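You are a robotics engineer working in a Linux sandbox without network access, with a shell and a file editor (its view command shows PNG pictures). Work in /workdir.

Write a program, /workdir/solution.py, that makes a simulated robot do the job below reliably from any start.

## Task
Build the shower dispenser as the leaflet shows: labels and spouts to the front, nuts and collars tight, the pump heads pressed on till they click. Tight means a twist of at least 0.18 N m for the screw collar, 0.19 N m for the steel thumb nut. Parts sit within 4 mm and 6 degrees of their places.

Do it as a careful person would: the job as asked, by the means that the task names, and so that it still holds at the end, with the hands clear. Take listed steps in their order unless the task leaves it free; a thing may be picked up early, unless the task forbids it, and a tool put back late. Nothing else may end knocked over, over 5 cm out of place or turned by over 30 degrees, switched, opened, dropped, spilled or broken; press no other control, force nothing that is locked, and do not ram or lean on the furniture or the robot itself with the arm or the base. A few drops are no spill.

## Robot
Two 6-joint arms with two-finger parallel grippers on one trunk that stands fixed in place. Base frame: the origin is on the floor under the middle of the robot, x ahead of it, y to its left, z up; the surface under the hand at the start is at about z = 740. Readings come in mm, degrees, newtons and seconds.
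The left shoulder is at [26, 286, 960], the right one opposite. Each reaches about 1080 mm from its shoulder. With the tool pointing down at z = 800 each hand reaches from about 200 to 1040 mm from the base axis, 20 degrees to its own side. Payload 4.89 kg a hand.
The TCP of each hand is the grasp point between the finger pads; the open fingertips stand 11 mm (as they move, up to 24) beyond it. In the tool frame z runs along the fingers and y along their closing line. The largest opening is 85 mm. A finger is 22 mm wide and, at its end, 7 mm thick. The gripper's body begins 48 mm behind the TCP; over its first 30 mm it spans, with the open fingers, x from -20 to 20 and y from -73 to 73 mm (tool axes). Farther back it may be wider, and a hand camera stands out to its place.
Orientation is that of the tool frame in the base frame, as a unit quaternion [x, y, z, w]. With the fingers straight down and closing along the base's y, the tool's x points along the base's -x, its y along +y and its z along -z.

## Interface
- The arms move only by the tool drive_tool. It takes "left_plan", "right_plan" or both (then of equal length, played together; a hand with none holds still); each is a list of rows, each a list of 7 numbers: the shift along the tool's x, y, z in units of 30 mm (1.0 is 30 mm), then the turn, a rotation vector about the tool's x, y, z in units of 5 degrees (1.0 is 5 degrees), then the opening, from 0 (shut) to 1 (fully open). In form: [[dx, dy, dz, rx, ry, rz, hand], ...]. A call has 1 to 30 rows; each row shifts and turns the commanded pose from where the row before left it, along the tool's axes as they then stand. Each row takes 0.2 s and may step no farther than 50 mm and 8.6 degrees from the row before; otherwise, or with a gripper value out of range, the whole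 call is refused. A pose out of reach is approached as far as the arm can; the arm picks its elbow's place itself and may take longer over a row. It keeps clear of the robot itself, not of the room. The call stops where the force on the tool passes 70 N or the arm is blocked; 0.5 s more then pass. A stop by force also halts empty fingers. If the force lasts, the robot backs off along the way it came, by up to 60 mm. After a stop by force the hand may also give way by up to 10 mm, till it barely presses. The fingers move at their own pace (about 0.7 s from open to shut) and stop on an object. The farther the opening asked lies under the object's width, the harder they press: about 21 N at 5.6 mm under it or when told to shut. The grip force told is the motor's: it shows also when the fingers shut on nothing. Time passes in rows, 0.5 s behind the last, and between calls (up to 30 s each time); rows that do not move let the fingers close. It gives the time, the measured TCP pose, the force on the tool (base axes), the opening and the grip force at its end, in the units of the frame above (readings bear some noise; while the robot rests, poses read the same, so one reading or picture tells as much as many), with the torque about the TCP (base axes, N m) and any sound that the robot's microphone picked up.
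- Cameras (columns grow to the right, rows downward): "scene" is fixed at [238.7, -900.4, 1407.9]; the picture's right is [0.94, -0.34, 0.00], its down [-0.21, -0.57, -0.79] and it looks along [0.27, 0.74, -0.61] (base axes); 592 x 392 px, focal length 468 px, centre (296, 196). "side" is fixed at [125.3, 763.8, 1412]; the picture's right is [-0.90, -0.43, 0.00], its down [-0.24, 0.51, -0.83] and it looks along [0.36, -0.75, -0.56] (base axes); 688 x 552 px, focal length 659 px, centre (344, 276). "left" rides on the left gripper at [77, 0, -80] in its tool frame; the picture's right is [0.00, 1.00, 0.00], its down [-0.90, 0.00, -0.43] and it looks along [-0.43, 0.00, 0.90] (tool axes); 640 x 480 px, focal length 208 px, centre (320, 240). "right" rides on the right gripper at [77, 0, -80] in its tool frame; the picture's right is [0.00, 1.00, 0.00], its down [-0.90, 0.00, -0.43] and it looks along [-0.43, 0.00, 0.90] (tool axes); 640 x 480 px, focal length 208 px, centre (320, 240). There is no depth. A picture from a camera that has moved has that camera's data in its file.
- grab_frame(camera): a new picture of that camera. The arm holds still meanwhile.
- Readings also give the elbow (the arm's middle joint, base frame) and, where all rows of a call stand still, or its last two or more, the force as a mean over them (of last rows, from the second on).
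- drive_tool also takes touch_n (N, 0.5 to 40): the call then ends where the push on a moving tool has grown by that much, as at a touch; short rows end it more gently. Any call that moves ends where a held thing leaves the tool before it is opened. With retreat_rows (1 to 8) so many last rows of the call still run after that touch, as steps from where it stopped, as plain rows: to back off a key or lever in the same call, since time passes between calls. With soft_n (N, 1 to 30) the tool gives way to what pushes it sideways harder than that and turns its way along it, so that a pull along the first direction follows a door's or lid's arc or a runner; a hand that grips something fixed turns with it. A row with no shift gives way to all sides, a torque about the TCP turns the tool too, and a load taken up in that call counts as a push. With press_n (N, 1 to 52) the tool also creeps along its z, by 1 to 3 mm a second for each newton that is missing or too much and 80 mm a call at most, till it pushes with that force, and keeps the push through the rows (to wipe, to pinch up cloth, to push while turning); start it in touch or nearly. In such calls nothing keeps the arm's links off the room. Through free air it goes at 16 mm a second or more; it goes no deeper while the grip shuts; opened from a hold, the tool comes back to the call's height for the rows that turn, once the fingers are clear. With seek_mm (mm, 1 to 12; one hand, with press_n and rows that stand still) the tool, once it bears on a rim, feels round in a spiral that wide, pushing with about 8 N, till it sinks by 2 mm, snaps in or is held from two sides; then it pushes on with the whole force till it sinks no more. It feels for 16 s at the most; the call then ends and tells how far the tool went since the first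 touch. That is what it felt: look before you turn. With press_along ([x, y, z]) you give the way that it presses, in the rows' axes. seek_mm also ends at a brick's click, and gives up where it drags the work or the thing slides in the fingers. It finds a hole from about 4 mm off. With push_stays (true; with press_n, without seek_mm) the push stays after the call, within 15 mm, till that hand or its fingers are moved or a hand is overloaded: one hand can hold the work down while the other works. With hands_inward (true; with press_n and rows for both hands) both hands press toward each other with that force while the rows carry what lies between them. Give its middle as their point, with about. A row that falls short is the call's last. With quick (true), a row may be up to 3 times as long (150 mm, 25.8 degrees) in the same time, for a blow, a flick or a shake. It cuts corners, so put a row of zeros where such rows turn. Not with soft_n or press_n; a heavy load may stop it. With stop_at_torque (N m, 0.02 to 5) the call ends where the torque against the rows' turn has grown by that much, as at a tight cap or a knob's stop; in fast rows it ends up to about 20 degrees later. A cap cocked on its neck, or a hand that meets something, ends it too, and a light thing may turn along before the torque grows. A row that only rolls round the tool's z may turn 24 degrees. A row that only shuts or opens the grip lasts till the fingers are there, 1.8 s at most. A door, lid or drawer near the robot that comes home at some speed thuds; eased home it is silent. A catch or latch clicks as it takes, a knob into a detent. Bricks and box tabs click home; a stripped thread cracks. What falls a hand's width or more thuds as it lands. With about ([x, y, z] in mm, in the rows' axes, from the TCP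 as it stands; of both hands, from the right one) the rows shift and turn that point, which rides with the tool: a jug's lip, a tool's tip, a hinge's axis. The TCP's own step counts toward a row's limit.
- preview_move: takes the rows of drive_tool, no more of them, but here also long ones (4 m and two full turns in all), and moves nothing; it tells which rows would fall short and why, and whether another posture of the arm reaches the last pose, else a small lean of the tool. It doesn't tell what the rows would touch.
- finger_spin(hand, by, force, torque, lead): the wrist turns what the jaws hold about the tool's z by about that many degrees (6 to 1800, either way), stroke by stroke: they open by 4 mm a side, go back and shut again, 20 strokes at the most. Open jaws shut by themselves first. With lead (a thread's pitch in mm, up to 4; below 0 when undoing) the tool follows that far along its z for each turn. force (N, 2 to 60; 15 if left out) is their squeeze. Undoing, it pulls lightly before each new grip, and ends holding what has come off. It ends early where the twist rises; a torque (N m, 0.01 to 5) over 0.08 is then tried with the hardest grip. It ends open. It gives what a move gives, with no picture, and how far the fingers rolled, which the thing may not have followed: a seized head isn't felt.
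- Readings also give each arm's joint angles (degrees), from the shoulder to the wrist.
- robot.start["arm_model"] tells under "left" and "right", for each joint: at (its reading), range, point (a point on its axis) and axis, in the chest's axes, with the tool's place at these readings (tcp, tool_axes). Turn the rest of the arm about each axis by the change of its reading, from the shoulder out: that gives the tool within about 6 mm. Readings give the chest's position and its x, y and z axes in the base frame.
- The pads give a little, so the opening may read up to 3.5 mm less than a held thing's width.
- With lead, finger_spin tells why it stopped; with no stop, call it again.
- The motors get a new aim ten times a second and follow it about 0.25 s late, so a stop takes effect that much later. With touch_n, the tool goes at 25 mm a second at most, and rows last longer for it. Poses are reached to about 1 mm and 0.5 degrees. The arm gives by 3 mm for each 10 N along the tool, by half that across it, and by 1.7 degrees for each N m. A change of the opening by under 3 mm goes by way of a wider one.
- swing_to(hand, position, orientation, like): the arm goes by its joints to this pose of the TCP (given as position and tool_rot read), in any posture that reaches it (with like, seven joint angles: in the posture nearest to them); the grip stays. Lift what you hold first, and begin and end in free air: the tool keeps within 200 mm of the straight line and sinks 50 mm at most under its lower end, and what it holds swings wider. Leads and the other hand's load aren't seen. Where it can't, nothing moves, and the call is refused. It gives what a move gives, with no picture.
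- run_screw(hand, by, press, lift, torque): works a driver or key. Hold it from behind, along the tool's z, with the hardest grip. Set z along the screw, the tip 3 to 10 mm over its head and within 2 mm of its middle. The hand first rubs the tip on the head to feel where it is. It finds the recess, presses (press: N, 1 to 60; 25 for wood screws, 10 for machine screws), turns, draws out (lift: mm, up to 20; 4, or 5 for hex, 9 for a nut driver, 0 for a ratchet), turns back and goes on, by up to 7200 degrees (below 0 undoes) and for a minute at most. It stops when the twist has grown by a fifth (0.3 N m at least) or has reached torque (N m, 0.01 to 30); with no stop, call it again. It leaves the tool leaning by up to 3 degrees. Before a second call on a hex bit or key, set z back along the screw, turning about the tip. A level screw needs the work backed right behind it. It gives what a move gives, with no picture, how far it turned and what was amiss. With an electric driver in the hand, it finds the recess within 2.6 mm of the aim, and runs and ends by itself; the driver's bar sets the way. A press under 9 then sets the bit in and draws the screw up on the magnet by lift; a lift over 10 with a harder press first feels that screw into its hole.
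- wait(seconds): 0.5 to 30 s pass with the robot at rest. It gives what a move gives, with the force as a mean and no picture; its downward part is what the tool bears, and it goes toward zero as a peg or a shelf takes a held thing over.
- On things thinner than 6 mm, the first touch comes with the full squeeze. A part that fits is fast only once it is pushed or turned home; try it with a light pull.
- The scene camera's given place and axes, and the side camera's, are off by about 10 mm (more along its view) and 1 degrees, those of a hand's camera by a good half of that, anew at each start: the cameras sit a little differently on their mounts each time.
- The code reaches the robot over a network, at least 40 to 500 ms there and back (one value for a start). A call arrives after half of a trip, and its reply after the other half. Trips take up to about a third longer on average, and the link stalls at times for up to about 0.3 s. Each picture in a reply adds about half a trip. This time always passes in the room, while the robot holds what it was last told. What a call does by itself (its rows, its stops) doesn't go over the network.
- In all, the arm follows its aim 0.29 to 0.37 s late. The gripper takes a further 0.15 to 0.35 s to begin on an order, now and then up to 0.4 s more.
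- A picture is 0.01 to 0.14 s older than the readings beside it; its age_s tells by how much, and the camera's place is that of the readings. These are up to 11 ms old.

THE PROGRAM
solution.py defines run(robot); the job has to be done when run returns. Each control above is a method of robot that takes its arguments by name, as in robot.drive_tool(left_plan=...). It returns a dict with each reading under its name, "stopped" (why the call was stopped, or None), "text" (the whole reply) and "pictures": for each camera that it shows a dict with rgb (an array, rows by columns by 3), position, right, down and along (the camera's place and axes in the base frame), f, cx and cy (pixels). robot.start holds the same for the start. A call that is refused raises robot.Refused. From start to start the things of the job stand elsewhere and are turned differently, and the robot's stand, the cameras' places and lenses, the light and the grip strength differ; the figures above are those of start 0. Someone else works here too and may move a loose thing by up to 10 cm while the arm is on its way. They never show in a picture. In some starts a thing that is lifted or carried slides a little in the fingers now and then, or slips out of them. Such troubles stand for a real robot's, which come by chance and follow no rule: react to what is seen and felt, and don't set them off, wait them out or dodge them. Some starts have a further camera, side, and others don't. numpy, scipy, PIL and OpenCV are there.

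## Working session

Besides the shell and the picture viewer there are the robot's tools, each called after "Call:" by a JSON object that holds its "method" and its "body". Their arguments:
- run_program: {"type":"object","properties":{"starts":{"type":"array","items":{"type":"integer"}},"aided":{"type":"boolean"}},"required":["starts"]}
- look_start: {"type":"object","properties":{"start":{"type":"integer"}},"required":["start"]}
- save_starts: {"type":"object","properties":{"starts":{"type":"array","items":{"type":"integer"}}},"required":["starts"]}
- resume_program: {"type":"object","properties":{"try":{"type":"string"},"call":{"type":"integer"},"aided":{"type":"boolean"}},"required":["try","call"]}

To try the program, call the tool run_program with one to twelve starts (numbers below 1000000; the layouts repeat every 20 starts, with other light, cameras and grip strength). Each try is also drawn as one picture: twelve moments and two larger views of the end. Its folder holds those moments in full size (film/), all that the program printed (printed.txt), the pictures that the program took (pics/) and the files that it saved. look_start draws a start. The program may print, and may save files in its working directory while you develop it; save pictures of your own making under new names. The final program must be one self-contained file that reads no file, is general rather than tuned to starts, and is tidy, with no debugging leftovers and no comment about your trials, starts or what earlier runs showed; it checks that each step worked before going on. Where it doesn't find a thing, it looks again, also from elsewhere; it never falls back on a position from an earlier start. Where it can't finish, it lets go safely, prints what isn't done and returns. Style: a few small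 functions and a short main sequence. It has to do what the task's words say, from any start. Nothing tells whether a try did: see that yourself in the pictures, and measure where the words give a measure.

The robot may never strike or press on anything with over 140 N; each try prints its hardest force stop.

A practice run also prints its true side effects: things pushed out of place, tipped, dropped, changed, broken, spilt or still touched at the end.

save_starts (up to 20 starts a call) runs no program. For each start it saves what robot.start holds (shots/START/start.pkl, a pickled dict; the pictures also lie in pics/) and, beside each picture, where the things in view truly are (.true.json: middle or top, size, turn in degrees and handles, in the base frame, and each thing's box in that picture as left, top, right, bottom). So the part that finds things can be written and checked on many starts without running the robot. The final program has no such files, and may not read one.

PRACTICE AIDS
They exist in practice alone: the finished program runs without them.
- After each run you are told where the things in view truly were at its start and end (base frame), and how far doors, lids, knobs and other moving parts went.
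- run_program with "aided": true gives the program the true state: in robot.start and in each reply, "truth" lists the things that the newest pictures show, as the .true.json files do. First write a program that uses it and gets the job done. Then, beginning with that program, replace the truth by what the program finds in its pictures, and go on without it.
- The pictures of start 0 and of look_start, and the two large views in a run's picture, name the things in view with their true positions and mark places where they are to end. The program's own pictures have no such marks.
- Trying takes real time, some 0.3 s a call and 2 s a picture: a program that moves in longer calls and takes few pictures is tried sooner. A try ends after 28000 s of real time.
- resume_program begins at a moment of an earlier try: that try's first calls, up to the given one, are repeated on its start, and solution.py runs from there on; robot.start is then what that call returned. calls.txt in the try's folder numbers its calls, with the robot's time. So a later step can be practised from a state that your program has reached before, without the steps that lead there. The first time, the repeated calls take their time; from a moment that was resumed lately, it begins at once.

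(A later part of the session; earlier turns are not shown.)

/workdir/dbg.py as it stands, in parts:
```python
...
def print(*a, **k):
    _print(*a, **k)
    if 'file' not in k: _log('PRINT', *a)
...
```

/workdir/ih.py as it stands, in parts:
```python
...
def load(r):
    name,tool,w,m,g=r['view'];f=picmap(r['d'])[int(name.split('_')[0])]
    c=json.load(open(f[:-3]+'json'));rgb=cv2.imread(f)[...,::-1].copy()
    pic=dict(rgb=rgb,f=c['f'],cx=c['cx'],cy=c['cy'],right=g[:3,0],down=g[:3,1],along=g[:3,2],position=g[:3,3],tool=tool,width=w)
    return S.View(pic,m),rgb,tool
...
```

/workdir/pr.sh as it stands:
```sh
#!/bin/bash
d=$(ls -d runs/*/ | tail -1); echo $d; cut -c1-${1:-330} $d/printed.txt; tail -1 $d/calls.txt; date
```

```bash
cd /workdir && cat src/e_*.py src/f_*.py
```

```text
# ---------------------------------------------------------------- handling one part

ANY = tuple(range(0, 360, 15))
# tips: the fingertips' height over the part's foot; width: as gripped; wide, loose: the openings to take it and
# to let it go; turns: the hand's yaws on it; spins: the yaws that it may have in its place; stops: heights over
# its place at which to take aim; proud: how far over its place it rests before it is screwed or pressed home
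Handling = namedtuple('Handling', 'tips width wide loose turns spins stops proud')
HANDLING = {
    'bottle': Handling(64, 50, 72, 60, SIDES, (0,), (24,), 0),
    'bar': Handling(1.5, 40, 54, 50, (0, 180), (0, 180), (32,), 0),
    'nut': Handling(2.5, 24, 44, 36, ANY, ANY, (21,), 6),
    'pump': Handling(97, 12, 34, 30, ANY, ANY, (97, 42), 0),
    'collar': Handling(3, 33, 52, 44, ANY, ANY, (48, 20), 6),
    'head': Handling(3, 24, 44, 36, ANY[4:9] + ANY[16:21], (0,), (14,), 5),
}
# hold: the hand's pose in the part's frame; spin: the part's turn at its goal
Route = namedtuple('Route', 'arm hold spin')


def from_above(kind, turn):
    how = HANDLING[kind]
    return frame(z=how.tips + fingertip(how.width), yaw=turn) @ DOWN


def rate(bench, arm, part, hand, opening):
    """How well the arm can hold the part with its hand there: its clearance, less a little for awkwardness."""
    if not arm.reaches(raised(hand, HANDLING[part.kind].stops[0] + 10)):
        return -np.inf
    room = bench.clearance(apply(hand, hand_points(opening)), part)
    return min(room, 12) - abs(arm.twist(hand)) / 200 - max(0, 1 - arm.spare(hand) / 100)


def plan(bench, part, start, goal, spins=None):
    """The best route for taking the part from start to goal, or None."""
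    how, best = HANDLING[part.kind], (2, None)
    for arm in bench.arms:
        holds = [from_above(part.kind, turn) for turn in how.turns]
        takes = [(rate(bench, arm, part, start @ hold, how.wide), hold) for hold in holds]
        for take, hold in sorted(takes, key=itemgetter(0))[-2 if part.shape.period == 0 else 0:]:
            for spin in (frame(yaw=yaw) for yaw in spins or how.spins if take > 0.5):
                put = rate(bench, arm, part, goal @ spin @ hold, how.loose)
                best = max(best, (0.8 * min(take, put) + 0.1 * (take + put), Route(arm, hold, spin)), key=itemgetter(0))
    return best[1]


def free_spots(bench, part):
    """Poses for the part on bare table, those midway between the arms first."""
    first = bench.all('rest')[0].pose[0, 3] - 60
    poses = [frame(x, y, TABLE, yaw_of(part.pose)) for x in np.arange(first, 750, 30) for y in range(-420, 421, 30)]
    poses.sort(key=lambda pose: -min(arm.spare(pose) for arm in bench.arms))
    return (pose for pose in poses if bench.clearance(apply(pose, dots(part.shape.radius, 10)), part) > 40)


def inspect(bench, arm, part):
    """Goes over the part and finds it precisely."""
    for _ in range(2):
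        bench.go(arm, bench.vantage(arm, part.pose, max(930, part.pose[2, 3] + part.shape.height + 90)))
        view = arm.look()
        if bench.spot(part, [view]):
            return bench.watch(view, part)
        if not bench.spot(part, [view], 120, 180):
            break
    raise Trouble(f'the {part.kind} is not where it was')


def regard(arm, view):
    """Measures how the held part sits in the fingers; tells how far it has slid sideways. One view can't tell a
    small part's slide toward the camera from one along the fingers, so only long parts are fitted freely."""
    part, before, trials = arm.held, arm.held.pose, []
    for z in (0, 3, -3, 7, 12, 18):
        part.pose = arm.pose @ frame(z=z) @ arm.grip
        turn = 10 * (part.kind in ('bottle', 'bar'))
        trials.append((fit(part, [view], slack=(0, 0, 4, 0, 0, turn), about=arm.pose) - 0.05 * bool(z), part.pose))
    share, part.pose = max([(0.35, before), *trials], key=itemgetter(0))
    pose = part.pose
    if part.kind not in ('bottle', 'bar', 'pump') or refit(part, [view], slack=(4, 0.5, 4, 0, 2, turn), about=arm.pose) < share + 0.1:
        part.pose = pose
    arm.grip = inv(arm.pose) @ part.pose
    ends = part.shape.outline(np.zeros(3))[:, 0]
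    return np.linalg.norm((apply(part.pose, ends) - apply(before, ends))[:, :2], axis=1).max()


def grasp(bench, arm, part, hold):
    how = HANDLING[part.kind]
    over = part.shape.height - how.tips + 12
    arm.opening = how.wide
    bench.go(arm, part.pose @ hold @ frame(z=-over - 25))
    if not bench.spot(part, [arm.look()], turn=25):
        raise Trouble(f'the {part.kind} has moved')
    hand = part.pose @ hold
    arm.settle(hand @ frame(z=-over), 1)
    arm.move(hand @ frame(z=-1), step=5, touch_n=8)
    if (inv(hand) @ arm.pose)[2, 3] < -4.5:
        raise Trouble('the fingers have met something')
    arm.settle(hand, 0.8)
    arm.set_opening(0)
    if abs(arm.width - how.width) > 4:
        raise Trouble(f'the fingers have missed the {part.kind}')
    view = arm.look()
    part.pose = arm.pose @ frame(0, -(inv(arm.pose) @ part.pose)[1, 3]) @ inv(arm.pose) @ part.pose
    refit(part, [view], slack=(1.2, 0.5, 0, 0, 0, 3 * (part.kind in ('bottle', 'bar'))), about=arm.pose)
    arm.held, arm.grip = part, inv(arm.pose) @ part.pose


def take(bench, arm, part, hold):
    grasp(bench, arm, part, hold)
    part.origin, arm.clicked = part.pose, False
    if arm.move(raised(arm.pose, 10), step=5, touch_n=20)['stopped']:
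        arm.held = None
        raise Trouble(f'the {part.kind} is held fast')
    arm.move(raised(arm.pose, HANDLING[part.kind].stops[0]), step=12)


def let_go(arm, part):
    """Opens the fingers and lifts them clear of the part."""
    how = HANDLING[part.kind]
    arm.held = None
    arm.set_opening(how.loose)
    arm.move(raised(arm.pose, part.shape.height - how.tips + 25), step=15)


def offer(bench, arm, goal):
    """Brings the held part down onto goal; tells how far over it the part has come to rest."""
    part, how = arm.held, HANDLING[arm.held.kind]

    def aim(height):
        return raised(goal, height) @ inv(arm.grip)

    def height():
        return part.pose[2, 3] - goal[2, 3]

    bench.go(arm, aim(how.stops[0] + 25))
    regard(arm, arm.look())
    for stop, following in zip(how.stops, (*how.stops[1:], -2)):
        for _ in range(4):
            arm.settle(aim(stop))
            if regard(arm, arm.look()) < 0.6:
                break
        arm.lower(aim(following), 5)
        if height() > max(following, how.proud) + 2.5:
            arm.drive([np.eye(4)] * 3, press_n=6, seek_mm=3, press_along=(-arm.pose[2, :3]).tolist())
            arm.lower(raised(arm.pose, min(-0.5, following - height())), 5)
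        if height() > max(following, how.proud) + 2.5:
            break
    return height()


def set_down(bench, arm, goal):
    part = arm.held
    offer(bench, arm, goal)
    let_go(arm, part)
    part.pose = goal


def locate_assembly(bench, arm):
    """Finds the bracket with all that is on it, looking square across it."""
    for back in (80, 30, 110):
        pose = bench.bracket.pose
        bench.go(arm, bench.vantage(arm, pose, 950, back, yaw_of(pose) + np.array([90, -90])))
        view = arm.look()
        if bench.spot_assembly(view):
            return
        bench.spot_assembly(view, 120, 60)
    raise Trouble('the bracket does not show clearly')


def sight(bench, route, place):
    """Takes a small part near its place and finds the assembly from there; tells whether it could."""
    arm = route.arm
    hand = raised(bench.seat(place) @ route.spin @ route.hold, HANDLING[arm.held.kind].stops[0] + 55)
    bench.go(arm, bench.vantage(arm, hand, hand[2, 3], 15, [yaw_of(hand)]))
    return bench.spot_assembly(arm.look())


def insert(bench, route, place):
    """Puts the held part in its place, as far as it goes by itself, and keeps hold of it."""
    arm, part, how = route.arm, route.arm.held, HANDLING[route.arm.held.kind]
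    for attempt in range(3):
        if attempt or part.kind not in ('bottle', 'bar') and not sight(bench, route, place):
            locate_assembly(bench, arm)
        height = offer(bench, arm, bench.seat(place) @ route.spin)
        if height < how.proud + 2.5:
            return
        arm.move(raised(arm.pose, how.stops[0] + 15 - height), step=10)
    raise Trouble(f'the {part.kind} does not go into its place')


def relay(bench, part, place):
    """Puts the part where a hand can take it on from: on the table, a pump in a free bottle."""
    if part.kind == 'pump':
        stops = [(bench.seat((x, place[1])), (x, place[1])) for x in POCKETS]
        stops = [stop for stop in stops if all(apart(stop[0], pump.pose) > 20 for pump in bench.all('pump'))]
    else:
        stops = ((pose, None) for pose in free_spots(bench, part) if apart(pose, part.pose) > 50)
    for pose, neck in islice(stops, 30):
        route = plan(bench, part, part.pose, pose, SIDES if part.shape.period else ANY)
        if route and plan(bench, part, pose @ route.spin, bench.seat(place)):
            take(bench, route.arm, part, route.hold)
            if not neck:
                return set_down(bench, route.arm, pose @ route.spin)
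            insert(bench, route, neck)
            let_go(route.arm, part)
            part.pose = bench.seat(neck)
            return
    raise Trouble(f'no hand can get at the {part.kind}')


def bring(bench, part, place):
    """Takes the part to its place, by way of another spot if need be; gives the arm that holds it."""
    for _ in range(3):
        route = plan(bench, part, part.pose, bench.seat(place))
        arm = route.arm if route else bench.nearest_arm(part.pose)
        arm.opening = 85.0 if part.kind in ('bottle', 'bar') else HANDLING[part.kind].wide + 10
        if part.kind in ('bottle', 'bar'):
            locate_assembly(bench, arm)
        inspect(bench, arm, part)
        if part.kind != 'bottle' or bench.face_label(arm, part):
            if route := plan(bench, part, part.pose, bench.seat(place)):
                take(bench, route.arm, part, route.hold)
                insert(bench, route, place)
                return route.arm
        relay(bench, part, place)
    raise Trouble(f'no hand can bring the {part.kind} to its place')


# ---------------------------------------------------------------- the job

PITCHES = {'nut': 1, 'collar': 3}
TIGHT = 0.3


def tighten(bench, arm, part, seat):
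    """Screws the part home, with the hand centred on the thread; takes it off again if it does not run true."""
    how, pitch = HANDLING[part.kind], PITCHES[part.kind]
    axis = frame(*(seat + part.pose)[:2, 3] / 2, seat[2, 3] + how.proud)
    arm.held = None
    arm.set_opening(how.loose)
    arm.settle(axis @ from_above(part.kind, yaw_of(arm.pose)), 0.3)
    travel, tight = 0, False
    for _ in range(6):
        if not tight and travel < how.proud + 3:
            reply = arm.spin(by=min(1800, (how.proud + 3.5 - travel) * 360 / pitch), torque=TIGHT, lead=pitch)
            travel += reply['fingers rolled'] * pitch / 360
            tight = 'rose to the torque' in (reply['stopped'] or '')
    if tight and travel > how.proud - 1.5:
        return let_go(arm, part)
    for _ in range(4):
        arm.spin(by=-1800, torque=2 * TIGHT, lead=-pitch)
        if abs(arm.width - how.width) < 4:
            arm.held, arm.grip, arm.opening = part, inv(from_above(part.kind, 0)), 0
            break
    raise Trouble(f'the {part.kind} has not run home on its thread')


def press_on(bench, arm, part, seat):
    """Takes hold of the head anew where it rests on its stem, turns its spout to the front and presses it till it clicks."""
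    how, turn = HANDLING[part.kind], yaw_of(inv(arm.grip))
    let_go(arm, part)
    if not arm.clicked:
        part.pose = raised(seat, how.proud)
        grasp(bench, arm, part, from_above(part.kind, turn))
        arm.settle(frame(*part.pose[:3, 3], yaw_of(seat)) @ inv(arm.grip))
        arm.lower(raised(arm.pose, -how.proud - 8), 19)
        let_go(arm, part)
    if not arm.clicked:
        arm.set_opening(0)
        arm.lower(raised(arm.pose, -45), 30)
        arm.move(raised(arm.pose, 35), step=15)
    if not arm.clicked:
        raise Trouble('the head has not clicked')


def leave(bench, arm, part, seat):
    let_go(arm, part)


def confirm(bench, arm, part):
    """Checks by sight that the part sits in its place."""
    arm.opening = 85
    for back in (0, 60, -40):
        bench.go(arm, bench.vantage(arm, part.pose, part.pose[2, 3] + part.shape.height + 70, back))
        view = arm.look()
        seen = bench.spot_assembly(view) and candidates(part, bench.but(part), [view], 6, 10)
        if seen and apart(seen[0].pose, part.pose) < 3.5:
            if not part.shape.period or abs(wrap(yaw_of(seen[0].pose) - yaw_of(part.pose))) < 5:
                return True
    return False


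def recover(bench, part):
    """Frees the hands after a step that failed; a part that is still held goes back where it came from."""
    part.place = None
    for arm in bench.arms:
        with suppress(Trouble):
            if arm.held:
                set_down(bench, arm, part.origin)
        with suppress(Trouble):
            if arm.held:
                arm.lower(raised(arm.pose, TABLE - arm.pose[2, 3]), 5)
        arm.held = None
        with suppress(Trouble):
            if arm.pose[2, 3] < 950:
                arm.set_opening(max(arm.width, HANDLING[part.kind].loose))
                arm.move(bench.climb(arm, arm.pose, 950)[0], step=15)


def install(bench, part, place):
    finish = {'nut': tighten, 'collar': tighten, 'head': press_on}.get(part.kind, leave)
    for attempt in range(8):
        try:
            if attempt:
                bench.find(part)
            arm = bring(bench, part, place)
            finish(bench, arm, part, bench.seat(place))
            part.place, part.pose = place, bench.seat(place)
            if confirm(bench, arm, part):
                return
            if finish is not leave:
                return print(f'A {part.kind} is fast, but does not show clearly in its place.')
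            raise Trouble(f'the {part.kind} is not seen in its place')
        except Trouble as trouble:
            print(f'Trouble: {trouble}.')
            recover(bench, part)
    raise Trouble(f'a {part.kind} could not be fitted')


def make_room(bench, bar):
    """Pushes the empty bracket off the bar, from inside its middle pocket, till a hand will fit between the two."""
    hand = apply(bar.pose @ from_above('bar', 0), hand_points(HANDLING['bar'].wide))
    filled = [('bracket', frame()), *(('bottle', frame(x, 0, 8)) for x in POCKETS)]
    arm = bench.nearest_arm(bench.bracket.pose)
    for _ in range(3):
        locate_assembly(bench, arm)
        start = bench.bracket.pose
        away = -np.sign(apply(inv(start), bar.pose[:3, 3])[1])
        distance = next((y for y in range(50) if all(
            Thing(kind, start @ frame(0, y * away) @ place).distance(hand).min() > 2.5 for kind, place in filled)), 50)
        if distance < 2:
            return
        inside = min((start @ frame(z=14 + fingertip(15), yaw=yaw) @ DOWN for yaw in (90, -90)), key=lambda pose: abs(arm.twist(pose)))
        arm.opening = 15
        bench.go(arm, raised(inside, 40))
        arm.lower(inside, 8)
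        for push in (distance + 18, distance + 14):
            arm.move(frame(*start[:3, 1] * away * push) @ inside, step=4, touch_n=20)
        arm.move(raised(arm.pose, 80))
        arm.opening = 85
        bench.shift_assembly(start @ frame(0, away * (distance + 3)))


def build(bench):
    bench.survey()
    _, rack, bench.bracket, *bottles = (bench.pick(kind, colour) for kind, colour, *_ in STOCK[:6])
    bench.bracket.place = (0, 0)
    make_room(bench, bench.pick('bar'))
    for bottle, x in zip(bottles, POCKETS):
        install(bench, bottle, (x, 8))
    install(bench, bench.pick('bar'), (0, 93))
    for x in STUDS:
        install(bench, bench.pick('nut'), (x, 101))
    for kind, z in (('pump', 29), ('collar', 108), ('head', 141)):
        for x in sorted(POCKETS, key=lambda x: -apart(bench.seat((x, z)), rack.pose)):
            install(bench, bench.pick(kind), (x, z))


def run(robot):
    bench = Bench(robot)
    try:
        build(bench)
        print('The dispenser is built.')
    except Trouble as trouble:
        fitted = ', '.join(thing.kind for thing in bench.mounted() if thing is not bench.bracket) or 'nothing'
        print(f'The dispenser is not finished: {trouble}. Fitted so far: {fitted}.')
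    for arm in bench.arms:
        with suppress(Trouble):
            bench.travel(arm, bench.berth(arm))
```

```bash
cd /workdir && for f in dbg.py dd.py fd1.py fd3.py fd4.py fd5.py scan2.py x2.py; do echo "#### $f"; cat $f; done
```

```text
#### dbg.py


# ======== development logging
import time as _time, traceback as _tb, pickle as _pk
_LOG = open('log.txt', 'w', buffering=1); _S = dict(t=0, truth=[], n=0, snaps=[])
def _log(*a): print(f"[{_S['t']:.0f} #{_S['n']}]", *a, file=_LOG)
def _fmt(p): return f"({p[0,3]:.1f},{p[1,3]:.1f},{p[2,3]:.1f} y{yaw_of(p):.1f} t{tilt_of(p):.1f})"
def _true(thing):
    c = apply(thing.pose, [0, {'head': -11.7, 'bracket': 2}.get(thing.kind, 0), thing.shape.height / 2])
    T = [t for t in _S['truth'] if [k for k in ('bracket','bottle','bar','nut','collar','head','pump','leaflet','') if k in t['name']][0] == thing.kind]
    if not T: return ''
    t = min(T, key=lambda t: np.linalg.norm(c - t['centre']))
    return f" err{np.round(c - t['centre'], 1).tolist()} Tyaw {t['yaw']} Ttilt {t['tilt']}"
class _Robot:
    def __init__(s, r): s.r = r; s.start = r.start; s.Refused = r.Refused
    def __getattr__(s, name):
        f = getattr(s.r, name)
        def call(**k):
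            r = f(**k); _S['n'] += 1
            if 'time' in r: _S['t'] = r['time']
            if name == 'grab_frame': _S['truth'] = r.get('truth', [])
            opts = {a: b for a, b in k.items() if 'plan' not in a}
            if name != 'grab_frame':
                h = k.get('hand') or ('left' if 'left_plan' in k else 'right')
                extra = [l for l in r['text'].split('\n') if not l.startswith(('left_', 'right_', 'chest', 'time', 'left joints', 'right joints', 'truth'))]
                if opts or extra:
                    _log('   ', h[0], name if name != 'drive_tool' else '', opts, r[h + '_position'], 'F', r[h + '_ft_force'], 'w', r[h + '_gripper_width'], ' | '.join(extra).replace("the force on the tool changed by as much as was asked; the commanded pose now lies on the row's line, as far along as the tool got", 'TOUCH')[:330])
            return r
        return call
def _wrap(owner, name, after=None, before=None):
    f = getattr(owner, name) if owner else globals()[name]
    def g(*a, **k):
        if before: _log(name, before(*a, **k))
        r = f(*a, **k)
        if after: _log(name, after(r, *a, **k))
        return r
    setattr(owner, name, g) if owner else globals().__setitem__(name, g)
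_refit = refit
def refit(thing, views, others=(), **k):
    p0 = thing.pose; q = _refit(thing, views, others, **k); _S['q'] = round(q, 2)
    _S['snaps'].append((_S['n'], thing.kind, thing.colour, p0, thing.pose, q, [(o.kind, o.pose, o.colour, o.place) for o in others], k, [(v.n, v.tool, v.width, v.mount_, v.given) for v in views], _S['truth']))
    return q
_scan = scan
def scan(*a, **k):
    r = _scan(*a, **k); _S['sc'] = round(r[0][0], 2); _S['q'] = None; return r
_vi = View.__init__
def _init(s, picture, mount):
    _vi(s, picture, mount); s.n, s.tool, s.width, s.mount_ = picture['n'], picture['tool'], picture['width'], np.copy(mount)
View.__init__ = _init
_pic = Arm.picture
Arm.picture = lambda s: _pic(s) | {'n': f"{_S['n']:03d}_{s.name}"}
_wrap(Bench, 'spot', after=lambda r, b, t, v, reach=12, *a, **k: f"{t.kind} r{reach} {r} sc {_S['sc']} q {_S['q']} {_fmt(t.pose)}{_true(t)}")
_wrap(Bench, 'find', before=lambda b, t: t.kind)
_wrap(Bench, 'calibrate', after=lambda r, b, arm, p: f"{arm.name} {arm.mount.round(2).tolist()} {r and _fmt(r.pose)}")
_wrap(Bench, 'take_stock', after=lambda r, b, v: ' '.join(f"{t.kind}{_fmt(t.pose)}" for t in b.things))
_wrap(None, 'print_on', after=lambda r, b, side, *a: f"{side} {r}")
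def _g(arm):
    g = arm.grip @ frame(z=HANDLING[arm.held.kind].tips + fingertip(HANDLING[arm.held.kind].width)); z = g[:3, 2]
    return f"in hand {g[:3,3].round(1).tolist()} lean x{np.degrees(z[0]):.1f} y{np.degrees(z[1]):.1f} turn {yaw_of(inv(arm.grip)):.1f}"
_wrap(None, 'regard', after=lambda r, arm, v: f"{arm.held.kind} slid {r:.1f} sc 0 q {fit(Thing(arm.held.kind, arm.held.pose), [v], slack=(.01,0,0,0,0,0), reaches=(1.2,)):.2f} w {arm.width} {_g(arm)} {_fmt(arm.held.pose)}{_true(arm.held)}")
_wrap(Bench, 'spot_assembly', after=lambda r, b, v, reach=8, *a: f"r{reach} {r} sc {_S['sc']} q {_S['q']} {_fmt(b.bracket.pose)}{_true(b.bracket)}")
_wrap(None, 'install', before=lambda b, p, pl: f"==== {p.kind} {p.colour} {_fmt(p.pose)} -> {pl} {_fmt(b.seat(pl))}")
_wrap(None, 'grasp', before=lambda b, arm, p, hold: f"{arm.name} {_fmt(hold)}")
_wrap(None, 'offer', after=lambda r, b, arm, goal: f"{arm.held.kind} rests {r:.1f} off {apart(arm.held.pose, goal):.1f}")
_wrap(None, 'confirm', after=lambda r, b, arm, p: f"{p.kind} {r} sc {_S['sc']} q {_S['q']}{_true(p)} yaw {yaw_of(p.pose):.1f}")
for _n in ('relay', 'recover', 'make_room'): _wrap(None, _n, before=lambda *a: '')
_print = print
def print(*a, **k):
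    _print(*a, **k)
    if 'file' not in k: _log('PRINT', *a)
_run = run
def run(robot):
    try: _run(_Robot(robot))
    except Exception: _log(_tb.format_exc()); _print(_tb.format_exc()[-600:])
    _pk.dump(_S['snaps'], open('snaps.pkl', 'wb')); _log('cpu', _time.process_time())
#### dd.py
import pickle,glob,numpy as np,cv2,ih,sol as S
from mont import mont
def drops():
    R=[]
    for d in sorted(glob.glob('runs/024_start*')):
        for i,r in enumerate(pickle.load(open(d+'/drops.pkl','rb'))):
            r['d']=d;r['id']=f"{d[-3:]}.{i}";R.append(r)
    return R
def load(r,key): return [ih.load(dict(view=v,d=r['d'])) for v in r[key]]
def crop(view,rgb,c,rad,size=200):
    p=view.project(np.array(c,float));dist=np.linalg.norm(view.eye-c);h=int(rad*view.focal/dist*1.1)+4
    im=cv2.getRectSubPix(np.ascontiguousarray(rgb[...,::-1]),(2*h,2*h),(float(p[0]),float(p[1])))
    return cv2.resize((255*(im/255)**.7).astype(np.uint8),(size,size),interpolation=cv2.INTER_CUBIC)
if __name__=='__main__':
    R=[r for r in drops() if r['kind']!='all']
    for kind in ('bottle','pump','collar','head','nut'):
        ims=[];lab=[]
        for r in R:
            if r['kind']!=kind or not r['truth']: continue
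            t=r['truth'][0]
            print(r['id'],kind,r['drop'][:3,3].round(),t['centre'],t.get('size'),t['yaw'],t['tilt'],'dist %.0f'%np.linalg.norm(r['drop'][:2,3]-t['centre'][:2]),len(r['truth']))
            if 'near' in r:
                for v,rgb,tool in load(r,'near'):
                    ims.append(crop(v,rgb,t['centre'],{'bottle':90,'pump':80}.get(kind,32)));lab.append(f"{r['id']} z{t['centre'][2]:.0f} t{t['tilt']}")
        mont(ims,f'v/d_{kind}.png',9,1,lab)
#### fd1.py
import sys,time
from dd import *
from sol import *
from lay import kind_of
import tv
def plus(shape,edges=(),flanks=(),blocks=None):
    return Shape([shape.marks],shape.blocks if blocks is None else blocks,shape.face,[shape.edges,*edges],[*shape.flanks,*flanks],shape.period)
ALL={'bottle':plus(SHAPES['bottle'],flanks=[rod(12.3,87,112)]),
 'nut':plus(SHAPES['nut'],[ring(12.3,5),ring(5.8,0),ring(2.9,0)],[rod(12.5,5,14),rod(5.8,0,5)],[]),
 'collar':plus(SHAPES['collar'],[ring(16.2,0),ring(13,0)],[rod(16.5,0,18)],[]),
 'head':plus(SHAPES['head'],[ring(4.3,0)]),'pump':SHAPES['pump'],'bar':SHAPES['bar']}
def tumbled(shape,tilt):
    """The shape laid over by tilt about its y, seen from above; and the pose that does that."""
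    pose=nudge([0,0,0,0,tilt,0])@frame(z=-shape.height/2)
    eye=apply(inv(pose),[0,0,1e4]);edges=shape.outline(eye)
    pose=raised(pose,-apply(pose,np.vstack([edges[:,0],shape.outline(apply(inv(pose),[0,1e4,0]))[:,0]]))[:,2].min())
    marks=apply(pose,edges[~shape.hides(edges[:,0],eye)])
    marks=marks[abs(marks[:,1,2]-marks[:,0,2])<0.8*np.linalg.norm(marks[:,1]-marks[:,0],axis=1)]
    face=apply(pose,core(shape))
    for p in (marks,face): p[...,2]=3*np.round(p[...,2]/3)
    return Shape([marks],shape.solids,face,period=0 if tilt%180==0 and not shape.period else 360),pose
def core(shape):
    s=shape.solids;ax=s[:,3:6].argmax(1)
    P=[s[i,:3]+np.eye(3)[a]*s[i,3+a]*t for i,a in enumerate(ax) for t in np.linspace(-.8,.8,max(2,int(s[i,3+a]/4)))]
    return np.array(P)
TILTS={'bottle':(0,35,70,90,105),'pump':(70,84,95,115),'nut':(0,90,180),'collar':(0,40,90,140,180),'head':(0,90,-90,180)}
FEET={'bottle':(0,8,20,26),'pump':(0,12,20),'nut':(0,8),'collar':(0,8),'head':(0,8)}
def identify(part,others,views,around,reach,top=8):
    shape=ALL[part.kind];C=[]
    for tilt in TILTS[part.kind]:
        flat,lie=tumbled(shape,tilt)
        for foot in FEET[part.kind]:
            for score,pose in scan(Thing(part.kind,None,part.colour,flat),views,upright(around,TABLE+foot),reach,180,6):
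                pose=pose@lie;c=apply(pose,core(shape))
                if min(o.distance(c).min() for o in others)>0: C.append((score,tilt,foot,pose))
    C.sort(key=lambda c:-c[0]);out=[]
    for score,tilt,foot,pose in C[:top]:
        t=Thing(part.kind,pose,part.colour,shape)
        about=frame(*apply(pose,[0,0,shape.height/2]))
        q=refit(t,views,others,slack=(8,8,8,10,10,10),about=about)
        out.append((q,score,tilt,foot,t))
    return sorted(out,key=lambda o:-o[0]),C
def others_of(r):
    O=[]
    for k,p,c,pl in r['things']:
        t=Thing(k,p,c);t.place=pl;O.append(t)
    return O
def centre(t): return apply(t.pose,[0,{'head':-11.7}.get(t.kind,0),t.shape.height/2])
def tilt180(p): return np.degrees(np.arccos(np.clip(p[2,2],-1,1)))
if __name__=='__main__':
    ims=[];lab=[]
    for r in drops():
        if r['kind'] not in sys.argv[1].split(',') or 'near' not in r: continue
        T=r['truth'][0];L=load(r,'near');views=[l[0] for l in L];t0=time.time()
        out,C=identify(Thing(r['kind'],None,r['colour']),others_of(r),views,frame(*T['centre'])@frame(7,-9),int(sys.argv[2]))
        def f(o): return f"q{o[0]:.2f} s{o[1]:.2f} t{o[2]}+{o[3]} e{np.linalg.norm(centre(o[4])-T['centre']):.0f} T{tilt180(o[4].pose):.0f}"
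        print(r['id'],r['kind'],f"z{T['centre'][2]:.0f} t{T['tilt']}",' | '.join(map(f,out[:3])),f'{time.time()-t0:.0f}s',flush=True)
        for v,rgb,_ in L[:2]:
            im=tv.overlay(v,rgb,[out[0][4]],size=260) if out else None
            ims.append(im if im is not None else np.zeros((9,9,3),np.uint8));lab.append(r['id'])
    mont(ims,f'v/f_{sys.argv[1]}.png',8,1,lab)
#### fd3.py
import sys,time
from fd1 import *
from scan2 import scan
from itertools import islice
def spine(shape): return np.array([(0,0,z) for z in np.linspace(0.3,0.7,5)*shape.height])
def tumbled(shape,tilt):
    pose=nudge([0,0,0,0,tilt,0])@frame(z=-shape.height/2)
    pose=raised(pose,-apply(pose,shape.outline(apply(inv(pose),[0,1e4,0]))[:,0])[:,2].min())
    eye=apply(inv(pose),[0,0,1e4]);edges=shape.outline(eye)
    edges=edges[~shape.hides(edges[:,0]-0.6*(edges[:,0]-[0,0,shape.height/2])/np.linalg.norm(edges[:,0]-[0,0,shape.height/2],axis=1,keepdims=True)*0,eye)]
    marks=apply(pose,edges)
    marks=marks[abs(marks[:,1,2]-marks[:,0,2])<0.8*np.linalg.norm(marks[:,1]-marks[:,0],axis=1)]
    face=apply(pose,spine(shape))
    for _ in range(3): face[:,2]-=shape.distance(apply(inv(pose),face))
    if tilt%180==0: face=apply(pose,shape.face)
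    for p in (marks,face): p[...,2]=2*np.round(p[...,2]/2)
    return Shape([marks],shape.solids,face,period=0 if tilt%180==0 and not shape.period else 360),pose
TILTS={'bottle':(0,35,70,90,105),'pump':(70,84,95,115),'nut':(0,90,180),'collar':(0,40,90,140,180),'head':(0,90,-90,180)}
FEET={'bottle':(0,12,26),'pump':(0,18),'nut':(0,8),'collar':(0,8),'head':(0,8)}
def identify(part,others,views,around,reach,per=3):
    shape=ALL[part.kind];out=[]
    def free(pose): return min(o.distance(apply(pose,spine(shape))).min() for o in others)>2
    for tilt in TILTS[part.kind]:
        flat,lie=tumbled(shape,tilt)
        for foot in FEET[part.kind]:
            peaks=scan(Thing(part.kind,None,part.colour,flat),views,upright(around,TABLE+foot),reach,180)
            for score,pose in islice((p for p in peaks if p[0]>.1 and free(p[1]@lie)),per):
              for flip in (0,180) if tilt==90 and shape.height<30 else (0,):
                t=Thing(part.kind,pose@frame(yaw=flip)@lie,part.colour,shape)
                q=refit(t,views,others,slack=(8,8,8,10,10,10),about=frame(*apply(t.pose,[0,0,shape.height/2])))
                if free(t.pose): out.append((q,score,tilt,foot,t))
    return sorted(out,key=lambda o:-o[0])
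if __name__=='__main__':
    for r in drops():
        if r['kind'] not in sys.argv[1].split(',') or 'near' not in r: continue
        T=r['truth'][0];key=sys.argv[2];L=load(r,key);views=[l[0] for l in L];t0=time.time()
        O=others_of(r)
        # earlier dropped parts, as known obstacles
        for t in r['all']:
            k=kind_of(t['name'])
            if k in ('bottle','pump','nut','collar','head') and np.linalg.norm(np.subtract(t['centre'],T['centre']))>3 and min(o.distance(np.array(t['centre'])) for o in O)>1:
                O.append(Thing('x',frame(*t['centre']),shape=Shape([ring(1,0)],[rod(*{'bottle':(30,-25,25),'pump':(8,-8,8)}.get(k,(15,-9,9)))])))
        out=identify(Thing(r['kind'],None,r['colour']),O,views,*((frame(*T['centre'])@frame(7,-9),50) if key=='near' else (r['drop'],140)))
        err=lambda o: np.linalg.norm(centre(o[4])-T['centre'])
        def f(o): return f"q{o[0]:.2f} s{o[1]:.2f} t{o[2]}+{o[3]} e{err(o):.0f} T{tilt180(o[4].pose):.0f}"
        good=[o for o in out if err(o)<6 and abs(tilt180(o[4].pose)-T['tilt'])<15];bad=[o for o in out if o not in good]
        print('OK ' if out and out[0] in good else 'BAD',r['id'],r['kind'],f"z{T['centre'][2]:.0f} t{T['tilt']} d{np.linalg.norm(r['drop'][:2,3]-T['centre'][:2]):.0f}",good and f(good[0]),'| wrong:',bad and f(bad[0]),'| far:',[f(o) for o in bad if err(o)>20][:1],f'{time.time()-t0:.0f}s',flush=True)
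#### fd4.py
import sys,time,os
from fd3 import *
from itertools import product
CUBE=np.array([*product((-1,1),repeat=3)])
SHAPES['leaflet'].solids=np.vstack([SHAPES['leaflet'].solids,block(-212,212,0,190,0,0.2)])
b=SHAPES['bracket'];SHAPES['bracket']=Shape([b.marks],[block(-158,158,-32,36,0,8),block(-112,112,-32,-26,0,26),block(-112,112,26,32,0,26),block(-158,158,32.4,36,0,63),*(block(a,c,-32,32,0,26) for a,c in ((-112,-104),(-52,-26),(26,52),(104,112)))],b.face,[b.edges],b.flanks,360)
def dim(view,things):
    view.novel=np.ones_like(view.free)
    for t in things:
        for s in t.shape.solids:
            cv2.fillConvexPoly(view.novel,cv2.convexHull(view.project(apply(t.pose,s[:3]+s[3:6]*CUBE)).round().astype(np.int32)),0.3)
_l=View.likeness
View.likeness=lambda v,c:_l(v,c)*getattr(v,'novel',1)
def identify(part,others,views,around,reach,per=2):
    shape=ALL[part.kind];out=[]
    for v in views: dim(v,others)
    def free(pose): return min(o.distance(apply(pose,spine(shape))).min() for o in others)>1
    for tilt in TILTS[part.kind]:
        flat,lie=tumbled(shape,tilt)
        for foot in FEET[part.kind]:
            peaks=scan(Thing(part.kind,None,part.colour,flat),views,upright(around,TABLE+foot),reach,180)
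            for score,pose in islice((p for p in peaks if p[0]>.05 and free(p[1]@lie)),per):
              for flip in (0,180) if tilt==90 and shape.height<30 else (0,):
                t=Thing(part.kind,pose@frame(yaw=flip)@lie,part.colour,shape)
                q=refit(t,views,others,slack=(8,8,8,10,10,10),about=frame(*apply(t.pose,[0,0,shape.height/2])))
                nov=np.mean([sample(v.novel,v.project(apply(t.pose,spine(shape)))[None]) for v in views])
                if free(t.pose): out.append((q*(.75+.25*nov),score,tilt,foot,t))
    return sorted(out,key=lambda o:-o[0])
def known(r,cache):
    O=others_of(r);T=r['truth'][0]
    for id,(k,c,p) in cache.items():
        if id[:3]==r['id'][:3] and id<r['id']:
            t=Thing(k,p,c,ALL[k])
            if any(kind_of(u['name'])==k and np.linalg.norm(centre(t)-u['centre'])<8 for u in r['all']) and np.linalg.norm(centre(t)-T['centre'])>6: O.append(t)
    return O
def main(identify):
    cache=pickle.load(open('fall.pkl','rb')) if os.path.exists('fall.pkl') else {}
    for r in drops():
        if r['kind'] not in sys.argv[1].split(',') or 'near' not in r or sys.argv[3:] and r['id'] not in sys.argv[3:]: continue
        T=r['truth'][0];key=sys.argv[2];L=load(r,key);views=[l[0] for l in L];t0=time.time()
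        out=identify(Thing(r['kind'],None,r['colour']),known(r,cache),views,*((frame(*T['centre'])@frame(7,-9),50) if key=='near' else (r['drop'],140)))
        err=lambda o: np.linalg.norm(centre(o[4])-T['centre'])
        def f(o): return f"q{o[0]:.2f} s{o[1]:.2f} t{o[2]}+{o[3]} e{err(o):.0f} T{tilt180(o[4].pose):.0f}"
        good=[o for o in out if err(o)<(6 if r['kind']!='head' else 10) and abs(tilt180(o[4].pose)-T['tilt'])<17];bad=[o for o in out if o not in good]
        print('OK ' if out and out[0] in good else 'BAD',r['id'],r['kind'],f"z{T['centre'][2]:.0f} t{T['tilt']} d{np.linalg.norm(r['drop'][:2,3]-T['centre'][:2]):.0f}",good and f(good[0]),'| wrong:',bad and f(bad[0]),'| far:',[f(o) for o in bad if err(o)>20][:1],f'{time.time()-t0:.0f}s',flush=True)
        if good and key=='near':
            cache=pickle.load(open('fall.pkl','rb')) if os.path.exists('fall.pkl') else {}
            cache[r['id']]=(r['kind'],r['colour'],good[0][4].pose);pickle.dump(cache,open('fall.pkl','wb'))
if __name__=='__main__': main(identify)
#### fd5.py
import pickle,ih
from dd import *
from sol import *
d='runs/025_start149';SN=pickle.load(open(d+'/snaps.pkl','rb'))
ims=[];lab=[];seen=set()
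for n,kind,col,p0,p1,q,others,k,views,truth in SN:
    rest=[o for o in others if o[0]=='rest']
    if n<260 or not rest or len(views)!=1 or views[0][0] in seen: continue
    seen.add(views[0][0]);P=rest[0][1]
    v,rgb,tool=ih.load(dict(view=views[0],d=d))
    if v.sees(apply(P,[[-100,0,12],[100,0,12],[0,0,12]]),[]).all() and np.linalg.norm(v.eye[:2]-P[:2,3])<130:
        g=np.stack(np.meshgrid(np.arange(-130,130,.4),np.arange(-40,40,.4)),-1)
        im=sample(rgb,v.project(apply(P,np.dstack([g,np.full(g.shape[:2],12)]))))[...,::-1].copy()
        for k in range(0,650,25): cv2.line(im,(k,196),(k,199),(0,0,255))
        ims.append(im);lab.append(str(n))
        if len(ims)==4: break
mont(ims,'v/u.png',2,1,lab)
#### scan2.py
from sol import *
def scan(thing, views, around, reach, turn):
    """The poses, level with around and within reach and turn of it, where the thing's marks
    and colour show best in the views. Yields (score, pose), the best first."""
    shape = thing.shape
    cell = (1.0 if shape.radius < 30 else 1.3 if shape.radius < 50 else 2.0) * np.interp(np.max(reach), (8, 50), (0.6, 1.5))
    turn = min(turn, shape.period / 2)
    steps = round(turn * shape.radius / 240)
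    half = np.ceil(np.broadcast_to(reach, 2) / cell).astype(int)
    pad = int(shape.radius / cell) + 2
    grid = np.stack(np.meshgrid(*(np.arange(-n - pad, n + pad + 1) * cell for n in half), indexing='ij'), -1)
    likeness = [view.likeness(thing.colour) for view in views]
    lines, tints = {}, {}
    for z in {*shape.marks[:, 0, 2].round(1), *shape.face[:, 2]}:
        plane = apply(around, np.dstack([grid, np.full(grid.shape[:2], z)]))
        line_sum, tint_sum, weights = 0j, 0.0, 1e-3
        for view, like in zip(views, likeness):
            pixels = view.project(plane)
            weight = sample(view.free, pixels) * (300 / np.linalg.norm(plane - view.eye, axis=2)) ** 4
            flat = cv2.GaussianBlur(sample(view.image, pixels, cv2.BORDER_REPLICATE), (0, 0), 0.6)
            doubled = ((np.gradient(flat, axis=0) + 1j * np.gradient(flat, axis=1)) ** 2).sum(-1)
            line_sum = line_sum - weight * doubled / (abs(doubled) + 20)
            tint_sum, weights = tint_sum + weight * sample(like, pixels), weights + weight
        lines[z], tints[z] = (line_sum / (weights + 0.1)).astype(np.complex64), np.float32(tint_sum / weights)

    def under(layers, point):
        i, j = np.rint(point[:2] / cell).astype(int) + pad
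        return layers[point[2].round(1)][i:i + 2 * half[0] + 1, j:j + 2 * half[1] + 1]

    best, best_yaw = np.zeros((2, *(2 * half + 1)), np.float32)
    for yaw in np.arange(-steps, steps + 1) * turn / max(steps, 1):
        turned = frame(yaw=yaw)
        marks = apply(turned, shape.marks)
        ways = np.exp(-2j * np.angle((marks[:, 1] - marks[:, 0]) @ [1, 1j, 0])).astype(np.complex64)
        score = sum(under(lines, point) * way for point, way in zip(marks[:, 0], ways)).real / len(ways)
        if len(shape.face):
            score *= sum(under(tints, point) for point in apply(turned, shape.face)) / len(shape.face)
        best_yaw[score > best] = yaw
        best = np.maximum(best, score)
    for _ in range(25):
        i, j = np.unravel_index(best.argmax(), best.shape)
        yield best[i, j], around @ frame(*((i, j) - half) * cell, 0, best_yaw[i, j])
        cv2.circle(best, (int(j), int(i)), int(max(6, min(20, shape.radius / 2)) / cell), 0, -1)


#### x2.py

# ======== experiment: drop parts on purpose and photograph them
def circle(bench, arm, pose, z=900):
    views = []
    for turn in (0, 110, -110):
        bench.go(arm, bench.vantage(arm, pose, z, 0, arm.heading(pose) + turn + np.array([0, 15, -15])))
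        views.append(arm.look())
    return views
def build(bench):
    bench.survey()
    _, rack, bench.bracket, *bottles = (bench.pick(kind, colour) for kind, colour, *_ in STOCK[:6])
    bench.bracket.place = (0, 0)
    make_room(bench, bench.pick('bar'))
    rng = np.random.default_rng(int(abs(bench.arms[0].mount[0]) * 1e4)); D = []
    def vw(views): return [(v.n, v.tool, v.width, v.mount_, v.given) for v in views]
    def kind_of(n): return [k for k in ('bracket','bottle','bar','nut','collar','head','pump','leaflet','') if k in n][0]
    def state(): return [(o.kind, o.pose, o.colour, o.place) for o in bench.things]
    order = rng.permutation(3)
    for kind, k in (('bottle', 0), ('pump', 0), ('collar', 0), ('head', 0), ('nut', 0), ('bottle', 1), ('collar', 1), ('head', 1)):
        try:
            part = bottles[order[k]] if kind == 'bottle' else bench.pick(kind)
            place = (POCKETS[order[k]], {'bottle': 8, 'pump': 29, 'collar': 108, 'head': 141, 'nut': 101}[kind])
            arm = bench.nearest_arm(part.pose); arm.opening = 85
            inspect(bench, arm, part)
            route = plan(bench, part, part.pose, bench.seat(place), SIDES)
            if not route: continue
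            arm = route.arm
            before = bench.robot.grab_frame(camera='scene')['truth']
            take(bench, arm, part, route.hold)
            goal = raised(bench.seat(place) @ route.spin @ route.hold, HANDLING[kind].stops[0] + 25)
            f = rng.uniform(0.1, 0.95); z = max(goal[2, 3], TABLE + 150 + (arm.pose[2, 3] - part.pose[2, 3]))
            mid = frame(*(arm.pose[:2, 3] * (1 - f) + goal[:2, 3] * f), z, yaw_of(arm.pose)) @ DOWN
            lean = rng.choice([0, 15, 35, 50]) if kind == 'bottle' else rng.choice([0, 45, 60, 75]) * (kind != 'pump')
            bench.go(arm, mid)
            if lean: arm.move(mid @ nudge([0, 0, 0, 0, lean, 0]))
            arm.held = None; arm.opening = HANDLING[kind].wide
            arm.move(frame(*rng.uniform(-30, 30, 2)) @ arm.pose); arm.set_opening(85)
            bench.things.remove(part)
            views = circle(bench, arm, part.pose)
            after = bench.robot.grab_frame(camera='scene')['truth']
            moved = [t for t in after if kind_of(t['name']) == kind and all(np.linalg.norm(np.subtract(t['centre'], b['centre'])) > 4 for b in before if b['name'] == t['name'])]
            _log('DROP', kind, lean, _fmt(part.pose), moved)
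            rec = dict(kind=kind, colour=part.colour, drop=part.pose, views=vw(views), things=state(), truth=moved, all=after)
            if moved and moved[0]['centre'][2] > 700:
                at = frame(*moved[0]['centre']); arm = bench.nearest_arm(at); arm.opening = 85
                rec['near'] = vw(circle(bench, arm, at)); rec['all2'] = _S['truth']
            D.append(rec); _pk.dump(D, open('drops.pkl', 'wb'))
        except Trouble as t:
            print(t); recover(bench, part)
    D.append(dict(kind='all', views=vw(next(bench.overviews())), things=state(), all=bench.robot.grab_frame(camera='scene')['truth']))
    _pk.dump(D, open('drops.pkl', 'wb'))
```

```bash
cd /workdir && grep -H "left the fingers" runs/*/printed.txt | sed 's/printed.txt//' ; ls runs | sed 's/_start.*//' | sort | uniq -c | tr '\n' ' '; python - <<'E'
import pickle
s=pickle.load(open('shots/0/start.pkl','rb'))
for j in s['arm_model']['left']['joints'] if 'joints' in s['arm_model']['left'] else s['arm_model']['left']: print(j)
E
cat lg.sh; cat ih.py | head -30; cat rg.py; cat lay.py
```

```text
runs/019_start0/:the bottle has left the fingers; trying again
runs/019_start2/:the bottle has left the fingers; trying again
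runs/019_start3/:the bottle has left the fingers; trying again
runs/021_start0/:bottle the bottle has left the fingers 665.1
runs/021_start2/:collar the collar has left the fingers 423.9
runs/021_start4/:bottle the bottle has left the fingers 773.9
runs/021_start5/:nut the nut has left the fingers 128.5
runs/021_start5/:pump the pump has left the fingers 312.1
runs/021_start5/:bottle the bottle has left the fingers 687.3
runs/021_start7/:bottle the bottle has left the fingers 622.2
runs/022_start5/:the bottle has left the fingers; trying again
runs/023_start100/:Trouble: the bottle has left the fingers.
runs/023_start100/:Trouble: the bottle has left the fingers.
runs/023_start101/:Trouble: the bar has left the fingers.
runs/023_start102/:Trouble: the collar has left the fingers.
runs/024_start137/:the bottle has left the fingers
runs/025_start154/:Trouble: the bottle has left the fingers.
runs/025_start155/:Trouble: the bottle has left the fingers.
      1 002       1 003       1 004       1 005       1 006       1 007       1 008       1 009       1 010       1 011       1 012       1 013       1 014       1 015       4 016      12 017       4 018       4 019       1 020       8 021       6 022      12 023      10 024       6 025       1 026 at
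range
point
axis
slides
tcp
tool_axes
#!/bin/bash
# lg.sh run from to
awk -v a=$2 -v b=$3 '{n=$2; gsub(/[#\]]/,"",n); if ($1 !~ /^\[/ || (n+0>=a && n+0<=b)) print}' runs/$1/log.txt | sed -e 's/stopped in row/row/; s/(left hand)//; s/(right hand)//' | cut -c1-${4:-250}
import pickle,glob,sys,json,cv2,numpy as np,sol as S
from an2 import series
from tv import overlay
from mont import mont
import functools
@functools.cache
def picmap(d):
    calls=[int(l.split()[0]) for l in open(d+'/calls.txt') if 'grab_frame' in l]
    fs=[f for f in sorted(glob.glob(d+'/pics/*.png'),key=lambda f:int(f.split('/')[-1].split('_')[0])) if not f.split('/')[-1].startswith('000')]
    assert len(fs)==len(calls),(len(fs),len(calls))
    return dict(zip(calls,fs))
def load(r):
    name,tool,w,m,g=r['view'];f=picmap(r['d'])[int(name.split('_')[0])]
    c=json.load(open(f[:-3]+'json'));rgb=cv2.imread(f)[...,::-1].copy()
    pic=dict(rgb=rgb,f=c['f'],cx=c['cx'],cy=c['cy'],right=g[:3,0],down=g[:3,1],along=g[:3,2],position=g[:3,3],tool=tool,width=w)
    return S.View(pic,m),rgb,tool
def all_series(kind,pat='runs/021_*'):
    return [s for d in sorted(glob.glob(pat)) for s in series(d) if s[0]['kind']==kind]
if __name__=='__main__':
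    kind=sys.argv[1];SS=all_series(kind);ims=[];lab=[]
    for s in SS[::int(sys.argv[2])][:4]:
        g=S.inv(s[0]['view'][1])@s[0]['p0']
        for r in [s[0],s[1],s[2],s[-1]]:
            v,rgb,tool=load(r);t=S.Thing(kind,tool@g,r['col'])
            ims.append(overlay(v,rgb,[t],size=400));lab.append(f"{r['d'][-6:]} {r['n']}")
    mont(ims,'v/ih.png',4 if kind!='pump' else 8,1,lab)
import pickle,ih,glob,sys,functools
from fd1 import *
@functools.lru_cache(16)
def ld(d,n): return ih.load(dict(view=VW[d,n],d=d))[0]
VW={};rows=[]
for d in sorted(glob.glob(sys.argv[1])):
    try: SN=pickle.load(open(d+'/snaps.pkl','rb'))
    except Exception: continue
    for n,kind,col,p0,p1,q,others,k,views,truth in SN:
        if kind not in ('nut','collar','head','pump','bottle'): continue
        for v in views: VW[d,v[0]]=v
        V=[ld(d,v[0]) for v in views];O=[Thing(o[0],o[1]) for o in others if o[0] in SHAPES]
        T=[t for t in truth if kind_of(t['name'])==kind]
        if not T: continue
        t=Thing(kind,p1,col);T=min(T,key=lambda u:np.linalg.norm(centre(t)-u['centre']));e=centre(t)-T['centre']
        G=np.median([sample(v.image[...,1],v.project(apply(p1,t.shape.face))[None]) for v in V])
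        t2=Thing(kind,p0,col,ALL[kind]);q2=refit(t2,V,O,**k);e2=centre(t2)-T['centre']
        rows.append((d,n,kind,col,'held' if k else 'multi' if len(V)>1 else 'single',p1[2,3]>760,q,np.hypot(*e[:2]),q2,np.hypot(*e2[:2]),G))
pickle.dump(rows,open(sys.argv[2],'wb'))
# offline benches from the true layouts
import pickle,numpy as np,sol as S
from sol import *
from alltruth import truth
def kind_of(n): return [k for k in ('bracket','bottle','bar','nut','collar','head','pump','leaflet','') if k in n][0]
def thing_of(t):
    k=kind_of(t['name'])
    if not k or k=='leaflet': return None
    col=[c for c in ('orange','cream','green','') if c in t['name']][0] or 'grey'
    return Thing(k,frame(*t['centre'][:2],t['foot_top_z'][0],t['yaw'])@frame(0,{'head':11.7,'bracket':-2}.get(k,0)),col)
class R: pass
def bench_of(s):
    r=R();r.start=pickle.load(open(f'shots/{s}/start.pkl','rb'));b=Bench(r)
    for t in map(thing_of,truth(s)):
        if t and not any(o.kind==t.kind and apart(o.pose,t.pose)<5 for o in b.things): b.things.append(t)
    b.things.sort(key=lambda t:(['orange','cream','green','grey'].index(t.colour)))
    p=np.mean([t.pose for t in b.all('pump')],0);b.things+=[Thing('rack',frame(*p[:2,3],740,-90),'wood'),Thing('rest',upright(b.all('bar')[0].pose,740))]
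    b.bracket=b.all('bracket')[0];b.bracket.place=(0,0)
    return b
if __name__=='__main__':
  for s in range(20):
    b=bench_of(s);bar=b.all('bar')[0];start=b.bracket.pose
    pts=apply(bar.pose@from_above('bar',0),hand_points(54));pts=np.vstack([pts,apply(bar.pose@from_above('bar',180),hand_points(54))])
    def free(pose): return min(Thing(k,pose@frame(x,0,z)).distance(pts).min() for k,x,z in [('bracket',0,0),*(('bottle',x,8) for x in POCKETS)])
    away=np.sign(apply(inv(bar.pose),start[:3,3])[1])*bar.pose[:3,1]
    d=next(d for d in range(0,100,2) if free(frame(*away*d)@start)>4)
    ol=b.bracket.shape.outline([1e3,0,0])[:,0]
    print(s,len(b.things),'bar',bar.pose[:2,3],'bracket',start[:2,3].round(),round(yaw_of(start)),'free %.1f'%free(start),'shift',d,'room before %.0f after %.0f'%(b.clearance(apply(start,ol),b.bracket),b.clearance(apply(frame(*away*d)@start,ol),b.bracket)))
```

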